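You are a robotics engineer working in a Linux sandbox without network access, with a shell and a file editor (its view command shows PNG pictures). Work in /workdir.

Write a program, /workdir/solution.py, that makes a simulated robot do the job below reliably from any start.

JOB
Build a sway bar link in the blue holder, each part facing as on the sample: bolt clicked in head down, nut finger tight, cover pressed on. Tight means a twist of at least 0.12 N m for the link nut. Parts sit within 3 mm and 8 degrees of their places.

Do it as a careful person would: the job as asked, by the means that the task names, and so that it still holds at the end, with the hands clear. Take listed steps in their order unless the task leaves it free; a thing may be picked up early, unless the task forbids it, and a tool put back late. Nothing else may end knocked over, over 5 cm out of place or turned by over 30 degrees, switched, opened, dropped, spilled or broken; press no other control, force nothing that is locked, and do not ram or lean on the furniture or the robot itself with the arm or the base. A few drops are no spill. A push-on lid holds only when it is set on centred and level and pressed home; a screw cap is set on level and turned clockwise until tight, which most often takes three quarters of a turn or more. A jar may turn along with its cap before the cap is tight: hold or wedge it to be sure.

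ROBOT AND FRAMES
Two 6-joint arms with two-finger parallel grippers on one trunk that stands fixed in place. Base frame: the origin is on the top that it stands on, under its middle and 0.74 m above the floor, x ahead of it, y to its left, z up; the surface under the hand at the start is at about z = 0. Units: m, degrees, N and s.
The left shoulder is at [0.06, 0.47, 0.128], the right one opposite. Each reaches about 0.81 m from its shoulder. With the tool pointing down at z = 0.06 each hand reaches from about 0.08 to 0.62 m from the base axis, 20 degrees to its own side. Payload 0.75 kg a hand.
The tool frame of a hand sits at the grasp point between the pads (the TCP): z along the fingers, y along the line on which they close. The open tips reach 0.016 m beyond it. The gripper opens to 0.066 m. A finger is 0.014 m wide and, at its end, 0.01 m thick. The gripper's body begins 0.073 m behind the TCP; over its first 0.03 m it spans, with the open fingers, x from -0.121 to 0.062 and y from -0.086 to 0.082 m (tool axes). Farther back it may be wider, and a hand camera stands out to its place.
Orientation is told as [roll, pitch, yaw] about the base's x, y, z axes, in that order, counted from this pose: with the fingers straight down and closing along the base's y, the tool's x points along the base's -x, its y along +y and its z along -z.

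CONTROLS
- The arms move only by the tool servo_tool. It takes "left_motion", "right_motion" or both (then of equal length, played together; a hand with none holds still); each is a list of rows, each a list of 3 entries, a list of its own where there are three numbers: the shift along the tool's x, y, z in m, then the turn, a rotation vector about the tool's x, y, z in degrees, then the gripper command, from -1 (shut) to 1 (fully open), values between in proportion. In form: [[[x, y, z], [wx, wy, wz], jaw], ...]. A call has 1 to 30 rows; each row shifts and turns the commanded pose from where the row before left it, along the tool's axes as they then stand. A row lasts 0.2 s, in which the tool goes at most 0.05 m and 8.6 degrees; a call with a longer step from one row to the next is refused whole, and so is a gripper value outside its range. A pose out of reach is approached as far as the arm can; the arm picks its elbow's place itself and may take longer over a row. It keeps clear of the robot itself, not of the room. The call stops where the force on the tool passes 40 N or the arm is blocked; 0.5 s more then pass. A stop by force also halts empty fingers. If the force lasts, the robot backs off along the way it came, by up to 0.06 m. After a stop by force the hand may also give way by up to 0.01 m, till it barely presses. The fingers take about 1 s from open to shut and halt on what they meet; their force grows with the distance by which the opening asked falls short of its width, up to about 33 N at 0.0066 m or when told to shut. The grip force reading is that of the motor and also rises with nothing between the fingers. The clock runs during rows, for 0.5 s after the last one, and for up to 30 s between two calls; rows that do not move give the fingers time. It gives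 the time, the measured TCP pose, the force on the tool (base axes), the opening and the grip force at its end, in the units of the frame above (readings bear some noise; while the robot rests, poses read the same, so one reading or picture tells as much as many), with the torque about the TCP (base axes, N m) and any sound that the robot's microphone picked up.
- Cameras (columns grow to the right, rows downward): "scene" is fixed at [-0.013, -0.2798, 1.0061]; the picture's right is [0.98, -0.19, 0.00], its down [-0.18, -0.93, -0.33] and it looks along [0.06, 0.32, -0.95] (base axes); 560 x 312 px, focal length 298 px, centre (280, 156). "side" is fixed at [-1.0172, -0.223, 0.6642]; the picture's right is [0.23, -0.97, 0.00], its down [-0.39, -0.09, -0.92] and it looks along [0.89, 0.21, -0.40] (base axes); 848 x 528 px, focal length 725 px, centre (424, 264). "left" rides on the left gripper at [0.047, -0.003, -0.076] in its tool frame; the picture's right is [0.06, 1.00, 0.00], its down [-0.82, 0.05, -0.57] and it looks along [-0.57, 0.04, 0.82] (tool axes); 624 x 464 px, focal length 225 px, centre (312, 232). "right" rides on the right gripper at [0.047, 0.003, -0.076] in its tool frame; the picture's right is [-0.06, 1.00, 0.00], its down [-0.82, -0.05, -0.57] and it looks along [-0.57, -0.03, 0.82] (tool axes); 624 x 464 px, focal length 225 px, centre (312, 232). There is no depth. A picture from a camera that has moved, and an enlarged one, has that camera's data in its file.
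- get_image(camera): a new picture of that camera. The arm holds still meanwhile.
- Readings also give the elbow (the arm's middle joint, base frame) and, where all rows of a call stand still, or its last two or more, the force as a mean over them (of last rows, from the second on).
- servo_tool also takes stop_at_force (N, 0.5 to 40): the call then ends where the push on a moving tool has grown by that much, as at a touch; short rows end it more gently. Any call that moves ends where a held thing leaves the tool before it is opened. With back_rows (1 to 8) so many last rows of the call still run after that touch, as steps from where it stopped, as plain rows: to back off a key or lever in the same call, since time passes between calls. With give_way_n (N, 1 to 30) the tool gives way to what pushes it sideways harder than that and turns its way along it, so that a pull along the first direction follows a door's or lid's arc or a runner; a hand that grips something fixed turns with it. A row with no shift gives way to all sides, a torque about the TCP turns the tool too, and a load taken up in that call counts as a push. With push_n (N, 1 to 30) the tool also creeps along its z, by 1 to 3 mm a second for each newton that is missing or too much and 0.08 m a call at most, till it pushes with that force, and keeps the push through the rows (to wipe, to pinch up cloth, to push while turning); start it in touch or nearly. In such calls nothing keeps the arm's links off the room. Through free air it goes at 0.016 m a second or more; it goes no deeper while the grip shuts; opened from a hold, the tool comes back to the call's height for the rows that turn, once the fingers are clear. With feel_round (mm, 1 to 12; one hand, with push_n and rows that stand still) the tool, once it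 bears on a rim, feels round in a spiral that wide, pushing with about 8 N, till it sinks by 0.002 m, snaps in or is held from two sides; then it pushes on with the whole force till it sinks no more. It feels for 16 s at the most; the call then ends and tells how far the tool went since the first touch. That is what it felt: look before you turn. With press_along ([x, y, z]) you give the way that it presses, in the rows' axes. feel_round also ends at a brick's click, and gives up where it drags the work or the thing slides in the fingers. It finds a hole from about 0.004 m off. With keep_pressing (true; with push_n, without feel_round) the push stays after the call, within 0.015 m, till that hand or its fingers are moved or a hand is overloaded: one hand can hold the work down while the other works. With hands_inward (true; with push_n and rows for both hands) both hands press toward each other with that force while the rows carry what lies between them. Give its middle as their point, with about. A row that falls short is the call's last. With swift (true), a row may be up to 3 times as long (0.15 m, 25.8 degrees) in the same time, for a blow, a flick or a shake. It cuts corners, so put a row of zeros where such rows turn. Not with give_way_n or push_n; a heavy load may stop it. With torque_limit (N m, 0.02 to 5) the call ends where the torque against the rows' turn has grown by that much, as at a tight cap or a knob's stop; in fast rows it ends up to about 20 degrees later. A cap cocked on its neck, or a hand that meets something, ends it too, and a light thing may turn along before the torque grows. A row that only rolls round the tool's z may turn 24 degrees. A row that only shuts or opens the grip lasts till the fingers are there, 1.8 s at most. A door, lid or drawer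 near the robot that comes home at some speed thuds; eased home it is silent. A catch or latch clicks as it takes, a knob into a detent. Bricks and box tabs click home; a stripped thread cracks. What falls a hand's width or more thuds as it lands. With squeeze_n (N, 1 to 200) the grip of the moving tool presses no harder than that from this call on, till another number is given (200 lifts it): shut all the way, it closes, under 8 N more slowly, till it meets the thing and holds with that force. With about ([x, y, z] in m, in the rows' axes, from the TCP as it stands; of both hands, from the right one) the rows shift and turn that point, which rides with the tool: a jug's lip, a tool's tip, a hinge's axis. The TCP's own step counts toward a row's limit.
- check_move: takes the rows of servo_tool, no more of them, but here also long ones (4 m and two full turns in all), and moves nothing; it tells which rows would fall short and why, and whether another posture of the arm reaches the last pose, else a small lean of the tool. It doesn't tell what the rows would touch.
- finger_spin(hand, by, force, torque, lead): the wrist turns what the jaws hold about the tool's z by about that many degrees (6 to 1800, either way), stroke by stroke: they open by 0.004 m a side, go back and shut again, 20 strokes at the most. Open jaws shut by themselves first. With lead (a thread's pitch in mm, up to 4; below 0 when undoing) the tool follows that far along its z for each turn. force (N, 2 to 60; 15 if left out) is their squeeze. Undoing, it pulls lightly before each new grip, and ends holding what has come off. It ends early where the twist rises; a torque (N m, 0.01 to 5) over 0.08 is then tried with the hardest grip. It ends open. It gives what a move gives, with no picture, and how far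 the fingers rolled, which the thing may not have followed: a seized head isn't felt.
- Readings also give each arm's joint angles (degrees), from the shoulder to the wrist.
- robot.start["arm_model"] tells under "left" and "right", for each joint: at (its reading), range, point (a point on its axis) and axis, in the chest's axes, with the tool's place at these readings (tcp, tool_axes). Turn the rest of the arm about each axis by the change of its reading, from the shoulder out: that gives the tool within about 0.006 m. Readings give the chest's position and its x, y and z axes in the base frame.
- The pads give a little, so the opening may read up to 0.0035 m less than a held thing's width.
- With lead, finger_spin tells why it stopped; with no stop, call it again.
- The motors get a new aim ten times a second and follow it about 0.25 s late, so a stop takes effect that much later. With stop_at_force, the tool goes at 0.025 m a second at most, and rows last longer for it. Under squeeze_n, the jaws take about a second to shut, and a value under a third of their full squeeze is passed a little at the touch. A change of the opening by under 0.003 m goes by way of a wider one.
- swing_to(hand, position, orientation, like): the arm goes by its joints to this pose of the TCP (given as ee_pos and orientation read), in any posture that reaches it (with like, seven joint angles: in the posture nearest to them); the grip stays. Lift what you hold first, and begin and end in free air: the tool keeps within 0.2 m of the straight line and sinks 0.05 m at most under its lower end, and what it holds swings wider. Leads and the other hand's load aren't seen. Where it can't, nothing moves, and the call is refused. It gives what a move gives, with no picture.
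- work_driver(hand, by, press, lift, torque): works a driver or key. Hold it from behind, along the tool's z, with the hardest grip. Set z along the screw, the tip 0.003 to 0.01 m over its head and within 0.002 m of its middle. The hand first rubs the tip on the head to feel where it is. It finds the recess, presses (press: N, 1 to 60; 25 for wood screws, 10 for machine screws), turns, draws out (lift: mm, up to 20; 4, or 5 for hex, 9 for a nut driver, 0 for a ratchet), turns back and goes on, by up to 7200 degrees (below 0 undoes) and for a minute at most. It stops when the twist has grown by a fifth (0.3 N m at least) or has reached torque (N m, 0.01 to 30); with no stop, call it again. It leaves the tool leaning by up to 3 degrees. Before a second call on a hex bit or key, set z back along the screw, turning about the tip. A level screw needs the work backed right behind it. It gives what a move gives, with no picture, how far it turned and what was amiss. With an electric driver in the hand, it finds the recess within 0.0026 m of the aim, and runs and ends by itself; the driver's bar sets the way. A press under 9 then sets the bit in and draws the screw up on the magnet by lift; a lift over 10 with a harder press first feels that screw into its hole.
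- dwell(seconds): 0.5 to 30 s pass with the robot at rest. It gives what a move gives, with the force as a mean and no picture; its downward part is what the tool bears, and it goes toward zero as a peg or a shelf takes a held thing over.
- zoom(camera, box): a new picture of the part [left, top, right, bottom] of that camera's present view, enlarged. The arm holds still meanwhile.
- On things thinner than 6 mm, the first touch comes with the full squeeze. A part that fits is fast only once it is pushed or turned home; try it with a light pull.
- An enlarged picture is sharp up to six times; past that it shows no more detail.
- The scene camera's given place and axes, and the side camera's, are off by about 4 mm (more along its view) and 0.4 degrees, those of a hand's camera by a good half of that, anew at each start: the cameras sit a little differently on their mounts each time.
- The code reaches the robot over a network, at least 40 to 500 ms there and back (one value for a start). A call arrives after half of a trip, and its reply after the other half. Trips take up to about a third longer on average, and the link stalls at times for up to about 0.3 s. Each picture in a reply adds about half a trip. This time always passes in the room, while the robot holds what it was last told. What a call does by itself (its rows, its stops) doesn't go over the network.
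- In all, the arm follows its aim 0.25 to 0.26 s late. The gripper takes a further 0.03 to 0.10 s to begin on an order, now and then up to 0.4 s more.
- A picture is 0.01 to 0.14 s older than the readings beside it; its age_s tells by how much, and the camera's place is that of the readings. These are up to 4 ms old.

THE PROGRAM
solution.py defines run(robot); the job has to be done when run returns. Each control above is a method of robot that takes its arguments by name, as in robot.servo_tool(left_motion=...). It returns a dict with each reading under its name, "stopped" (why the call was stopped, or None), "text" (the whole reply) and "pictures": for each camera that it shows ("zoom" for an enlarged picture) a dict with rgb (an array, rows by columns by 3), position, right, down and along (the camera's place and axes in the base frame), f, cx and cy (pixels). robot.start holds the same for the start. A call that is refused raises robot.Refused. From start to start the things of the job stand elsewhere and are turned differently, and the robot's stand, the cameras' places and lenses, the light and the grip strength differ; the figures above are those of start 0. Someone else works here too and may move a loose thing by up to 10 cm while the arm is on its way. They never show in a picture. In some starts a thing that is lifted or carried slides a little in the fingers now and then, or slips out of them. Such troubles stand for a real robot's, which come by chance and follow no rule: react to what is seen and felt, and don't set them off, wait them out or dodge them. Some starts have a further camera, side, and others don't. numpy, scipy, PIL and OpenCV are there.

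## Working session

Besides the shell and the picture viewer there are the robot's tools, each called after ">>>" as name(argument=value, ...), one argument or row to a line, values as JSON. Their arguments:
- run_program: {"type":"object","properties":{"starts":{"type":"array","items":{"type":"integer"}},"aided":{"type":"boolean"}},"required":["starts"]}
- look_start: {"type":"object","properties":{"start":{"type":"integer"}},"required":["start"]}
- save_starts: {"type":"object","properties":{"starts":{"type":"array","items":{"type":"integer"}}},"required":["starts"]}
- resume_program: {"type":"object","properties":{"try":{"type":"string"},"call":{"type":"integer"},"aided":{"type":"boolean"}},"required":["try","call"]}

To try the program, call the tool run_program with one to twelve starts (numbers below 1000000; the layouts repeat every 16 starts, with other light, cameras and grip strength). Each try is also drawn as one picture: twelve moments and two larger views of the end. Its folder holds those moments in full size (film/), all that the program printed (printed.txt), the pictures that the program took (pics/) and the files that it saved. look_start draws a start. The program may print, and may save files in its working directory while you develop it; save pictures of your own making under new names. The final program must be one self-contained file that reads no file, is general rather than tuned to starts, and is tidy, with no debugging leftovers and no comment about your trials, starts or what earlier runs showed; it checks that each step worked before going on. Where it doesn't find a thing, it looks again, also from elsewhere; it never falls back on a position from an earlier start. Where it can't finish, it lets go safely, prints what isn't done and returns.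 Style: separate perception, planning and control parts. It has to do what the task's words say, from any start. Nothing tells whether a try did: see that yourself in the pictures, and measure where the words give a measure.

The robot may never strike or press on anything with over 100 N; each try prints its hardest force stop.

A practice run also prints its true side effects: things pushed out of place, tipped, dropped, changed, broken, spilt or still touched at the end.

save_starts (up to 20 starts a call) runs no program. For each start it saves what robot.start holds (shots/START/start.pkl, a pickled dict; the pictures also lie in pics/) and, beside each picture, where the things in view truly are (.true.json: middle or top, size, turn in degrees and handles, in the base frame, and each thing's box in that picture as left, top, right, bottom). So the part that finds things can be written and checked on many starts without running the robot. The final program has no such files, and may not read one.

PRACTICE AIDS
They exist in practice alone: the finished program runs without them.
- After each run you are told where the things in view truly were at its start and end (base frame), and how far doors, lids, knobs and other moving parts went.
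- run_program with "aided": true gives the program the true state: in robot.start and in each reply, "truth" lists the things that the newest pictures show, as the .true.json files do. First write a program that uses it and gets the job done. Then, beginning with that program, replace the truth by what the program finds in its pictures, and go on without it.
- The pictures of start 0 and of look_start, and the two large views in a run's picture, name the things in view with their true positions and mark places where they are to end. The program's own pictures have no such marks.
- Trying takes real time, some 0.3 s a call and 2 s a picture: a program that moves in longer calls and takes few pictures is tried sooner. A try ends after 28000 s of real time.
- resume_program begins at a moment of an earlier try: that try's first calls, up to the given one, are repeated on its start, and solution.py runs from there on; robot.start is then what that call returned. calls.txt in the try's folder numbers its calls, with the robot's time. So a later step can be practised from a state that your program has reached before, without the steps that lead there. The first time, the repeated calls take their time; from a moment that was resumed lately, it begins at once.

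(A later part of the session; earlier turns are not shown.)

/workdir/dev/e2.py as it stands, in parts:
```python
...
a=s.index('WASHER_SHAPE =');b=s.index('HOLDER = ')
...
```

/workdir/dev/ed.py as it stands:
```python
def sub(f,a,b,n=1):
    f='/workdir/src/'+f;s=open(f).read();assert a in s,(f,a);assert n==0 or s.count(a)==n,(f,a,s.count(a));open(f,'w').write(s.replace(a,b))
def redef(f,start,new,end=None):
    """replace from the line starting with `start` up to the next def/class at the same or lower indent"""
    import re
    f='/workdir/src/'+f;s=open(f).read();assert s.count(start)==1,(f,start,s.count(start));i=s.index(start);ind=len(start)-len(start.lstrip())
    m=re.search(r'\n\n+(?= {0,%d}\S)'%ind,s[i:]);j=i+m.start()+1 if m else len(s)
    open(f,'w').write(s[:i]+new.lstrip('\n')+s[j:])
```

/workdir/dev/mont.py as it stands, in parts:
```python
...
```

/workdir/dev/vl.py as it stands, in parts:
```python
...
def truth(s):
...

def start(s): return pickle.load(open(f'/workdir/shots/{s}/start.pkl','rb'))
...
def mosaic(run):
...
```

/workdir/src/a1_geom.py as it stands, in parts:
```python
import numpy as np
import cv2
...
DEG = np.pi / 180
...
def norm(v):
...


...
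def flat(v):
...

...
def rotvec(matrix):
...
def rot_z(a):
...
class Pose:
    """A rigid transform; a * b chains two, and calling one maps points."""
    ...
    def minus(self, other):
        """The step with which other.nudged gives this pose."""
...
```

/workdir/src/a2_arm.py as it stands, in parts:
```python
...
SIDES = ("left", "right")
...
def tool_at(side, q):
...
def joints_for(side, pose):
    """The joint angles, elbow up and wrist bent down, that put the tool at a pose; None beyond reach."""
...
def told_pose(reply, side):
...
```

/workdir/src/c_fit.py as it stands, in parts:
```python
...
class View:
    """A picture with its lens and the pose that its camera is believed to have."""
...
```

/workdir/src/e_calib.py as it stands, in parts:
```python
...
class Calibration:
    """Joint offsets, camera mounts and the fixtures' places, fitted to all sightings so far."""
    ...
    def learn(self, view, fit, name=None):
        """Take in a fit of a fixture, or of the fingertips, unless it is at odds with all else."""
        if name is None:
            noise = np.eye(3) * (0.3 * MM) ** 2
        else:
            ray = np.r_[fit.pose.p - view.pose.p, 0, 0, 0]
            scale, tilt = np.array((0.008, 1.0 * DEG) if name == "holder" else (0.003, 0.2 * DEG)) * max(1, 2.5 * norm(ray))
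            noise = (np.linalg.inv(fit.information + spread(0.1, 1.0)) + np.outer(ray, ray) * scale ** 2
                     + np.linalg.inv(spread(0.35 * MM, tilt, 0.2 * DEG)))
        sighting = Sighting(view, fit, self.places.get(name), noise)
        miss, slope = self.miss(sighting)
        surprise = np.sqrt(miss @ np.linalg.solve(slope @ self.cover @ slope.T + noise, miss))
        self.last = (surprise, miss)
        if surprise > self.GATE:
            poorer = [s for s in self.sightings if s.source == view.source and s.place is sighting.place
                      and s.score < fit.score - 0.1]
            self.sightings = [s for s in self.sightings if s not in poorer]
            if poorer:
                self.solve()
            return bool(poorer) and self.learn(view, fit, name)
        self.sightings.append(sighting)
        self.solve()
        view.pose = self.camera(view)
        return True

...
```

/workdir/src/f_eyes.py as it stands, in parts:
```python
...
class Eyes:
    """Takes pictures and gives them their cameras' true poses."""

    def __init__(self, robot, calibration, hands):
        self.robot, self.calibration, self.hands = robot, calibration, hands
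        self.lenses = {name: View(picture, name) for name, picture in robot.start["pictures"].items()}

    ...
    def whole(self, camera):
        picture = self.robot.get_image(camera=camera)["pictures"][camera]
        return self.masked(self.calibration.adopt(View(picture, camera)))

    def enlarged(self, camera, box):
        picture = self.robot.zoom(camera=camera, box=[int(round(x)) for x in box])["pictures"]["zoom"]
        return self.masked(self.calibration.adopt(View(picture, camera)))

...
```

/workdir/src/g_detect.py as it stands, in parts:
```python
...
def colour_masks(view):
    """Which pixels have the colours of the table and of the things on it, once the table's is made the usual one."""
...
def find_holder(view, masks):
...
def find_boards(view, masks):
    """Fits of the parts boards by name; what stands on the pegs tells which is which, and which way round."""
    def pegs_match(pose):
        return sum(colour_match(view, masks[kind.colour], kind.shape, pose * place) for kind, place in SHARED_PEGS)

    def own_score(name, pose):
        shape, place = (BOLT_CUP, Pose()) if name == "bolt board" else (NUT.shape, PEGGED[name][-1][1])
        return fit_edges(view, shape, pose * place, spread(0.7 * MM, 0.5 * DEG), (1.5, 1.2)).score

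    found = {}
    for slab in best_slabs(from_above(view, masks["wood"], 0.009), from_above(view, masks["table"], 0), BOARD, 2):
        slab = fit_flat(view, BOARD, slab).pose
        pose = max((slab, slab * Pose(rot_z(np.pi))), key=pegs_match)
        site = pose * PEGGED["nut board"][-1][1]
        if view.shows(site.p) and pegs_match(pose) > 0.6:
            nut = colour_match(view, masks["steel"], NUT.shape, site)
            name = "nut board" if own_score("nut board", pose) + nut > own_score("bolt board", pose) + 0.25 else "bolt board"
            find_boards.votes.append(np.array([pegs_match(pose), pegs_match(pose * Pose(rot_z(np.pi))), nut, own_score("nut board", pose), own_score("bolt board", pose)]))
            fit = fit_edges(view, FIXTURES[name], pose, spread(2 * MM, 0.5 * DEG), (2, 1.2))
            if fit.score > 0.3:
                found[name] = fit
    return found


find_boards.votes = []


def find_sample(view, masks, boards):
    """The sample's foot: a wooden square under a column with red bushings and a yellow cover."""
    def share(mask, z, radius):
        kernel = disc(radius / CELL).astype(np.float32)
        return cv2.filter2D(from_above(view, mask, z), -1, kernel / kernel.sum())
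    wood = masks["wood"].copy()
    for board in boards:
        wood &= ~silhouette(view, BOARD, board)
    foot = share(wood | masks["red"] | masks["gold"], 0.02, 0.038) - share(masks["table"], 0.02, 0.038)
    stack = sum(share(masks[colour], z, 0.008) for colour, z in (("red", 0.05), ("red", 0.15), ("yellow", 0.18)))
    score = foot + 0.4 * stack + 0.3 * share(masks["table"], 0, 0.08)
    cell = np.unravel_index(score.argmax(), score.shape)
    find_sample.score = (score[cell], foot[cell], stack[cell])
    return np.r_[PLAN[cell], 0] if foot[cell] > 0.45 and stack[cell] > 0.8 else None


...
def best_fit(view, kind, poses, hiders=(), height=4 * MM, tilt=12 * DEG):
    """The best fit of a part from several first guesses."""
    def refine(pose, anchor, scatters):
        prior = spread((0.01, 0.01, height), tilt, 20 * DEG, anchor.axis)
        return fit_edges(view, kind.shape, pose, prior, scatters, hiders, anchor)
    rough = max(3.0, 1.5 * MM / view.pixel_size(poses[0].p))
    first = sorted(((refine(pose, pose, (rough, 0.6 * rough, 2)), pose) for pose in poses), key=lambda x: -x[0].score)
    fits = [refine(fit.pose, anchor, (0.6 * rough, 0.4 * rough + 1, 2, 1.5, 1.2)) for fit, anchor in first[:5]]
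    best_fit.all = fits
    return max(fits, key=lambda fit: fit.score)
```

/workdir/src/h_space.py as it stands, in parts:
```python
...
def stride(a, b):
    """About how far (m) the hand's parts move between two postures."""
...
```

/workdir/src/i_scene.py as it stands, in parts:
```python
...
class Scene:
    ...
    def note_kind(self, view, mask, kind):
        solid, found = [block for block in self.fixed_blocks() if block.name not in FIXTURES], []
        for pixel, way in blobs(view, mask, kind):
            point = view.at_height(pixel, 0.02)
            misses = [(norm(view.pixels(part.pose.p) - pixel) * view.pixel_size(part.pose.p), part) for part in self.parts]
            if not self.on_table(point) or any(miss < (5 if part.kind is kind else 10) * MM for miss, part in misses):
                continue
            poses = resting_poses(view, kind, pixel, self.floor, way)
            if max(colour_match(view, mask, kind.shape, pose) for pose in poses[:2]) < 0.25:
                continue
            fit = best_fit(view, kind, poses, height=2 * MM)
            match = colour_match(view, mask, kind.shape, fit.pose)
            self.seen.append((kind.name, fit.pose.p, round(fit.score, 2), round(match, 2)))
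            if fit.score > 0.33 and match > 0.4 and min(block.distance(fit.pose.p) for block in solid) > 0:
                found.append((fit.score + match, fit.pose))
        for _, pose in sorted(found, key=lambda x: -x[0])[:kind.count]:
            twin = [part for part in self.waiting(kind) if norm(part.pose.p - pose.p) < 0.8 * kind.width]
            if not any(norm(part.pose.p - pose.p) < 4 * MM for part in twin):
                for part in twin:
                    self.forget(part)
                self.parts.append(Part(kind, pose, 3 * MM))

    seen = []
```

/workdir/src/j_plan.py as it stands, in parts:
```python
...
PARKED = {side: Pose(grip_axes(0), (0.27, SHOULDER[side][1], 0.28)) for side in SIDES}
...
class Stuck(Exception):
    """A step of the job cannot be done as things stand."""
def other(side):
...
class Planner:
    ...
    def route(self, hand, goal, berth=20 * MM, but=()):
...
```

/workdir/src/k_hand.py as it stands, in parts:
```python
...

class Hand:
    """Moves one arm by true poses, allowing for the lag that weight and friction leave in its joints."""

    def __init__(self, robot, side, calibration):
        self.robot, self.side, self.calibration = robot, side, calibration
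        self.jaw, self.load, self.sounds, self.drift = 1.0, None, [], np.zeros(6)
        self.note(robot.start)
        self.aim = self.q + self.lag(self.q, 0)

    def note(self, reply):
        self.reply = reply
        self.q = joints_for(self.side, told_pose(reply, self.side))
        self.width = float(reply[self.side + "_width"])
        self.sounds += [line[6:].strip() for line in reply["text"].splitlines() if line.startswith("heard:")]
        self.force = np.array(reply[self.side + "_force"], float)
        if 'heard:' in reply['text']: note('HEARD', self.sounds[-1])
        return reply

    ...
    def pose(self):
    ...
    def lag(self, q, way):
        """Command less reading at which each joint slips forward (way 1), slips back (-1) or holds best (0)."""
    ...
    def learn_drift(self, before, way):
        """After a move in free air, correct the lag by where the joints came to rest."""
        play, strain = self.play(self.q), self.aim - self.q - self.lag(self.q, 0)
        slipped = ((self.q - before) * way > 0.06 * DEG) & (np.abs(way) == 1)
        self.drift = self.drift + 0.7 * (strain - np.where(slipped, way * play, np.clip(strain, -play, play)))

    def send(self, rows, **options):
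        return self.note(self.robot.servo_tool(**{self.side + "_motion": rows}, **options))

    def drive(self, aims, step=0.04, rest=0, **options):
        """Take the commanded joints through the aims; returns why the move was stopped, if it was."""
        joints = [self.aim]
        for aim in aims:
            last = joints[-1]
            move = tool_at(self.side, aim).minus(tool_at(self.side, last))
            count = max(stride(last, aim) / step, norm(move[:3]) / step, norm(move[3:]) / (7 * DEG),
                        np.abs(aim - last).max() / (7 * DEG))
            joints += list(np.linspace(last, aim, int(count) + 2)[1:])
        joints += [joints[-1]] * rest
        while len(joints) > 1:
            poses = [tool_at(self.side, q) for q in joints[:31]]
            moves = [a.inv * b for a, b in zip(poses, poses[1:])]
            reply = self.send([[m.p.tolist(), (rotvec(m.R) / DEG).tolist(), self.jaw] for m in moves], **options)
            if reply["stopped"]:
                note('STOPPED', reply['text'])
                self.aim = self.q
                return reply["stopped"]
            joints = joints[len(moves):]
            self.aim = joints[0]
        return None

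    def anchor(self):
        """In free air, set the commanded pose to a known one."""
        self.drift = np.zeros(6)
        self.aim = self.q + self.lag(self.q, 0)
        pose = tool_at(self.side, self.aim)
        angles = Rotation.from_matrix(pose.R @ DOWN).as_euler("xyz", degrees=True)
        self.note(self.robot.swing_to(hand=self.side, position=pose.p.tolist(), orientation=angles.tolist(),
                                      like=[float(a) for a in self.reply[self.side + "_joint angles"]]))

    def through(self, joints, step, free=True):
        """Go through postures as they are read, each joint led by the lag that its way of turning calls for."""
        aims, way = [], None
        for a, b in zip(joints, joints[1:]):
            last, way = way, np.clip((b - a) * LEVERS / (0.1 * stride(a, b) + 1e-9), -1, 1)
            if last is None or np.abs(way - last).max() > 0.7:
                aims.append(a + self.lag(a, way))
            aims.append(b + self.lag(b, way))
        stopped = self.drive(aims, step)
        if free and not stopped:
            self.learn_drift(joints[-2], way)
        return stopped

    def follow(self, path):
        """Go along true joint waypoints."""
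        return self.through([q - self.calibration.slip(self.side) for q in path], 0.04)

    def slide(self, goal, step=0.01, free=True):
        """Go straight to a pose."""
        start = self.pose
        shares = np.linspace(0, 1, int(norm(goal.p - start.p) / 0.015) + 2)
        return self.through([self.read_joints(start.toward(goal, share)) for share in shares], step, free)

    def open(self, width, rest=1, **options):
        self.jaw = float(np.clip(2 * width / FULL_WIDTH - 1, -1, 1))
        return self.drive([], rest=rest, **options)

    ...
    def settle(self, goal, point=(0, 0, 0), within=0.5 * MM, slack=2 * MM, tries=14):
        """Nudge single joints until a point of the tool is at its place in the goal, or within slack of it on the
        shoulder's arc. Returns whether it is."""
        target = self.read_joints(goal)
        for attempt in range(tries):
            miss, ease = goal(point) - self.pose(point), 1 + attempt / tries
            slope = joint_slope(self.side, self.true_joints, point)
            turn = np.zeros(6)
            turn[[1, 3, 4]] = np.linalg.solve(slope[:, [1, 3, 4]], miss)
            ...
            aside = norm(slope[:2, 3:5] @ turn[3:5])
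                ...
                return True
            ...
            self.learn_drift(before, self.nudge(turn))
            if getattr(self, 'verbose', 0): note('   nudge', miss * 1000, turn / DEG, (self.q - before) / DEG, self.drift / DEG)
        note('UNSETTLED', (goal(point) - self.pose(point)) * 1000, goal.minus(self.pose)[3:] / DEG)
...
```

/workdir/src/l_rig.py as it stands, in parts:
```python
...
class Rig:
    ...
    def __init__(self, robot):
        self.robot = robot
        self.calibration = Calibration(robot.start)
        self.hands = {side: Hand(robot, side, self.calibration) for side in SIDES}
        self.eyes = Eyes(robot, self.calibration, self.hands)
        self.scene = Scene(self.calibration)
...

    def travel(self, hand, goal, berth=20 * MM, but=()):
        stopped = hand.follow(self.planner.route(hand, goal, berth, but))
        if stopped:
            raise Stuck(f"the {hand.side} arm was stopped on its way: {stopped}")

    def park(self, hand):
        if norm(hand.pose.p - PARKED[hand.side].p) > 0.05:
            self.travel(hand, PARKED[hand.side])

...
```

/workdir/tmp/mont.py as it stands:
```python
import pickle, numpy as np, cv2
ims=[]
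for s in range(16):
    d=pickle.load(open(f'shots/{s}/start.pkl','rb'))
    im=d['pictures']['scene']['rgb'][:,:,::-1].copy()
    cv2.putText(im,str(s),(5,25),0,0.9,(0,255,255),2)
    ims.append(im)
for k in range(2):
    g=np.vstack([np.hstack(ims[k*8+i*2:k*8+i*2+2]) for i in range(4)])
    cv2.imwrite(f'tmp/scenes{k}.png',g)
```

```bash
cd /workdir && cp -r src tmp/src_bak_ctx3 && cd dev && cat > e1.py <<'EOF'
from ed import *
# ---- link to the robot, shared sounds
sub('k_hand.py','''class Hand:
    """Moves''','''class Link:
    """Passes calls on to the robot, and keeps what its microphone picks up."""

    def __init__(self, robot):
        self.robot, self.start, self.sounds = robot, robot.start, []

    def __call__(self, control, **arguments):
        try:
            reply = getattr(self.robot, control)(**arguments)
        except self.robot.Refused as refusal:
            raise Stuck(f"{control} was refused: {refusal}") from None
        for line in reply["text"].splitlines():
            if line.startswith("heard:"):
                self.sounds += re.findall(r"[a-z]+", line[6:])
                note('HEARD', line)
        return reply


class Hand:
    """Moves''')
redef('k_hand.py','    def __init__(self, robot, side, calibration):','''
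    def __init__(self, link, side, calibration):
        self.link, self.side, self.calibration = link, side, calibration
        self.jaw, self.load, self.drift = 1.0, None, np.zeros(6)
        self.read(link.start)
        self.aim = self.q + self.lag(self.q, 0)
''')
redef('k_hand.py','    def note(self, reply):','''
    def read(self, reply):
        self.q = joints_for(self.side, told_pose(reply, self.side))
        self.width = float(reply[self.side + "_width"])
        self.posture = [float(angle) for angle in reply[self.side + "_joint angles"]]
        self.force = np.array(reply[self.side + "_force"], float)  #D
        return reply
''')
sub('k_hand.py','self.drift + 0.7 * (strain','self.drift + 0.4 * (strain')
sub('k_hand.py','return self.note(self.robot.servo_tool(**{self.side + "_motion": rows}, **options))','return self.read(self.link("servo_tool", **{self.side + "_motion": rows}, **options))')
sub('k_hand.py','''        self.note(self.robot.swing_to(hand=self.side, position=pose.p.tolist(), orientation=angles.tolist(),
                                      like=[float(a) for a in self.reply[self.side + "_joint angles"]]))''','''        self.read(self.link("swing_to", hand=self.side, position=pose.p.tolist(), orientation=angles.tolist(),
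                            like=self.posture))''')
redef('k_hand.py','    def drive(self, aims','''
    def drive(self, aims, step=0.04, rest=0, **options):
        """Take the commanded joints through the aims, then stand still for so many rows."""
        joints = [self.aim]
        for aim in aims:
            last = joints[-1]
            move = tool_at(self.side, aim).minus(tool_at(self.side, last))
            count = max(stride(last, aim) / step, norm(move[:3]) / step, norm(move[3:]) / (7 * DEG),
                        np.abs(aim - last).max() / (7 * DEG))
            joints += list(np.linspace(last, aim, int(count) + 2)[1:])
        joints += [joints[-1]] * rest
        while len(joints) > 1:
            poses = [tool_at(self.side, q) for q in joints[:31]]
            moves = [a.inv * b for a, b in zip(poses, poses[1:])]
            reply = self.send([[m.p.tolist(), (rotvec(m.R) / DEG).tolist(), self.jaw] for m in moves], **options)
            if reply["stopped"]:
                note('STOPPED', reply['text'][:600])
                self.aim = self.q + self.lag(self.q, 0)
                raise Stuck(f"the {self.side} arm was stopped: {reply['stopped']}")
            joints = joints[len(moves):]
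            self.aim = joints[0]
''')
sub('k_hand.py','''        stopped = self.drive(aims, step)
        if free and not stopped:
            self.learn_drift(joints[-2], way)
        return stopped
''','''        self.drive(aims, step)
        if free:
            self.learn_drift(joints[-2], way)
''')
sub('k_hand.py','        return self.through([q -','        self.through([q -')
sub('k_hand.py','        return self.through([self.read','        self.through([self.read')
sub('k_hand.py','        return self.drive([], rest','        self.drive([], rest')
sub('k_hand.py',"if getattr(self, 'verbose', 0): note('   nudge'","note('   nudge'")
sub('a1_geom.py','import numpy as np','import re\n\nimport numpy as np')
sub('f_eyes.py','''    def __init__(self, robot, calibration, hands):
        self.robot, self.calibration, self.hands = robot, calibration, hands
        self.lenses = {name: View(picture, name) for name, picture in robot.start["pictures"].items()}''','''    def __init__(self, link, calibration, hands):
        self.link, self.calibration, self.hands = link, calibration, hands
        self.lenses = {name: View(link.start["pictures"][name], name) for name in (*SIDES, "scene")}''')
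sub('f_eyes.py','self.robot.get_image(camera=camera)','self.link("get_image", camera=camera)')
sub('f_eyes.py','self.robot.zoom(camera=camera,','self.link("zoom", camera=camera,')
sub('l_rig.py','''        self.robot = robot
        self.calibration = Calibration(robot.start)
        self.hands = {side: Hand(robot, side, self.calibration) for side in SIDES}
        self.eyes = Eyes(robot, self.calibration, self.hands)''','''        self.link = Link(robot)
        self.calibration = Calibration(robot.start)
        self.hands = {side: Hand(self.link, side, self.calibration) for side in SIDES}
        self.eyes = Eyes(self.link, self.calibration, self.hands)''')
sub('l_rig.py','''        stopped = hand.follow(self.planner.route(hand, goal, berth, but))
        if stopped:
            raise Stuck(f"the {hand.side} arm was stopped on its way: {stopped}")
''','''        self.park(self.hands[other(hand.side)])
        hand.follow(self.planner.route(hand, goal, berth, but))
''')
sub('l_rig.py','''            self.travel(hand, PARKED[hand.side])''','''            hand.follow(self.planner.route(hand, PARKED[hand.side]))
            hand.anchor()''')
# mark debug lines
sub('e_calib.py','self.last = (surprise, miss)','self.last = (surprise, miss)  #D')
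sub('g_detect.py','''            find_boards.votes.append(np.array([pegs_match(pose), pegs_match(pose * Pose(rot_z(np.pi))), nut, own_score("nut board", pose), own_score("bolt board", pose)]))
''','')
sub('g_detect.py','''find_boards.votes = []


''','')
sub('g_detect.py','    find_sample.score = (score[cell], foot[cell], stack[cell])\n','')
sub('g_detect.py','best_fit.all = fits','best_fit.all = fits  #D')
sub('i_scene.py',"            self.seen.append((kind.name, fit.pose.p, round(fit.score, 2), round(match, 2)))","            note('   seen', kind.name, fit.pose.p * 1000, fit.pose.axis, round(fit.score, 2), round(match, 2))")
sub('i_scene.py',"\n    seen = []\n","")
EOF
python3 e1.py; cat > /tmp/t.py <<'EOF'
import sys;sys.path.insert(0,'/workdir/dev')
from vl import *
for s in range(16):
    T=truth(s);print(s,[(t['name'][:9],[round(x*1000) for x in t['centre']],round(t.get('tilt',0))) for t in T if t['name'] in('black spacer','yellow nut cover','link nut') or (t['name']=='red bushing' and abs(t['centre'][2]-.029)>.002) or 'holder' in t['name']])
print([t for t in truth(0) if 'sample' in t['name'] or 'cover' in t['name']])
EOF
OPENBLAS_NUM_THREADS=1 python3 /tmp/t.py
```

```text
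0 [('red bushi', [-71, 221, 14], 90), ('black spa', [97, -28, 36], 0), ('red bushi', [56, -181, 10], 0), ('link nut', [34, -319, 23], 0), ('yellow nu', [74, -344, 18], 0)]
1 [('red bushi', [-13, -219, 10], 0), ('black spa', [151, -88, 28], 0), ('red bushi', [8, 307, 10], 0), ('link nut', [148, 229, 23], 0), ('yellow nu', [222, 51, 9], 0)]
2 [('red bushi', [158, 321, 13], 67), ('black spa', [201, 361, 28], 0), ('red bushi', [252, 42, 10], 0), ('link nut', [27, -225, 23], 0), ('yellow nu', [149, 29, 17], 0)]
3 [('red bushi', [153, -316, 10], 0), ('black spa', [-3, -195, 28], 0), ('red bushi', [297, 276, 10], 0), ('link nut', [244, 257, 23], 0), ('yellow nu', [31, 301, 9], 0)]
4 [('red bushi', [-32, -180, 10], 0), ('black spa', [272, -338, 28], 0), ('red bushi', [98, 289, 10], 180), ('link nut', [148, 200, 23], 0), ('yellow nu', [104, -34, 17], 0)]
5 [('red bushi', [140, 189, 23], 28), ('black spa', [200, -63, 8], 90), ('red bushi', [211, -313, 19], 0), ('link nut', [44, -278, 23], 0), ('yellow nu', [246, -66, 9], 0)]
6 [('red bushi', [92, 324, 19], 0), ('black spa', [133, 20, 36], 0), ('red bushi', [39, -249, 10], 0), ('link nut', [94, -139, 23], 0), ('yellow nu', [-22, -108, 9], 0)]
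7 [('red bushi', [87, 220, 13], 67), ('black spa', [215, -86, 28], 0), ('red bushi', [91, -87, 18], 0), ('link nut', [26, -307, 23], 0), ('yellow nu', [115, -155, 9], 0)]
8 [('red bushi', [216, -16, 10], 0), ('black spa', [282, 77, 28], 0), ('red bushi', [159, 124, 10], 0), ('link nut', [57, -221, 23], 0), ('yellow nu', [289, -134, 9], 0)]
9 [('red bushi', [273, 50, 10], 0), ('black spa', [219, -94, 28], 0), ('red bushi', [98, 46, 10], 180), ('link nut', [10, -231, 23], 0), ('yellow nu', [254, -148, 9], 0)]
10 [('red bushi', [325, 345, 10], 180), ('black spa', [194, 39, 28], 0), ('red bushi', [137, 27, 18], 0), ('link nut', [100, -205, 23], 0), ('yellow nu', [211, -12, 9], 0)]
11 [('red bushi', [199, 47, 10], 0), ('black spa', [122, 62, 28], 0), ('red bushi', [221, -84, 10], 0), ('link nut', [98, -278, 23], 0), ('yellow nu', [14, -312, 9], 0)]
12 [('red bushi', [258, 123, 10], 0), ('black spa', [56, 61, 8], 90), ('red bushi', [189, -185, 23], 25), ('link nut', [93, -218, 23], 0), ('yellow nu', [329, 107, 9], 0)]
13 [('red bushi', [256, 5, 10], 0), ('black spa', [140, -95, 36], 0), ('red bushi', [92, -344, 10], 0), ('link nut', [67, -253, 23], 0), ('yellow nu', [203, 28, 9], 0)]
14 [('red bushi', [72, 319, 10], 0), ('black spa', [140, -15, 36], 0), ('red bushi', [114, -71, 10], 0), ('link nut', [5, -229, 23], 0), ('yellow nu', [222, -174, 9], 0)]
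15 [('red bushi', [0, 246, 10], 0), ('black spa', [50, 343, 8], 90), ('red bushi', [264, -66, 10], 0), ('link nut', [-20, -164, 23], 0), ('yellow nu', [-20, -270, 9], 0)]
[{'name': 'yellow nut cover', 'centre': [0.074, -0.344, 0.018], 'size': [0.025, 0.025, 0.017], 'yaw': -62.0, 'tilt': 0, 'foot_top_z': [0.009, 0.026]}, {'name': 'sample link', 'centre': [0.29, -0.14, 0.094], 'size': [0.08, 0.08, 0.188], 'yaw': -90.0, 'tilt': 0, 'foot_top_z': [0.0, 0.188], 'box': [0, 70, 223, 180]}, {'name': 'sample sign', 'centre': [0.29, -0.265, 0.023], 'size': [0.13, 0.036, 0.045], 'yaw': -90.0, 'tilt': 0, 'foot_top_z': [0.0, 0.045], 'box': [0, 81, 131, 118]}]
```

```bash
cd /workdir; cat > /tmp/t.py <<'EOF'
import sys;sys.path.insert(0,'/workdir/dev')
from vl import *
note=lambda *a:None
print({t['name'] for s in range(16) for t in truth(s)})
for run in sorted(glob.glob('/workdir/runs/006_*'))+['/workdir/runs/007_start29']:
    r=run.split('/')[-1];s=int(r.split('start')[1])
    try: v=mosaic(r)
    except Exception as e: print(r,e);continue
    f=find_holder(v,colour_masks(v))
    print(s%16,f.pose.p*1000,round(f.pose.yaw/DEG),[(t['name'][:9],round(norm(flat(t['centre']-f.pose.p))*1000)) for t in truth(s) if norm(flat(t['centre']-f.pose.p))<0.075])
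EOF
OPENBLAS_NUM_THREADS=1 python3 /tmp/t.py
```

```text
{'dished washer', 'link nut', 'yellow nut cover', 'sample link', 'bolt board', 'black spacer', 'long link bolt', 'red bushing', 'grease tube', 'nut board', 'sample sign', 'washer fluid jug'}
006_start16 [Errno 2] No such file or directory: '/workdir/runs/006_start16/mosaic.pkl'
006_start17 [Errno 2] No such file or directory: '/workdir/runs/006_start17/mosaic.pkl'
006_start18 [Errno 2] No such file or directory: '/workdir/runs/006_start18/mosaic.pkl'
3 [136.46   1.97  -1.33] 1 []
4 [126.48  -1.17  -1.63] 0 [('yellow nu', 40)]
5 [123.81 -55.94  -2.55] 0 []
006_start22 [Errno 2] No such file or directory: '/workdir/runs/006_start22/mosaic.pkl'
006_start23 [Errno 2] No such file or directory: '/workdir/runs/006_start23/mosaic.pkl'
006_start24 [Errno 2] No such file or directory: '/workdir/runs/006_start24/mosaic.pkl'
9 [121.2  -50.17  -2.75] 0 []
006_start26 [Errno 2] No such file or directory: '/workdir/runs/006_start26/mosaic.pkl'
11 [125.64 -49.89  -2.96] 0 []
13 [116.01 -49.57  -1.94] 0 [('black spa', 51)]
```

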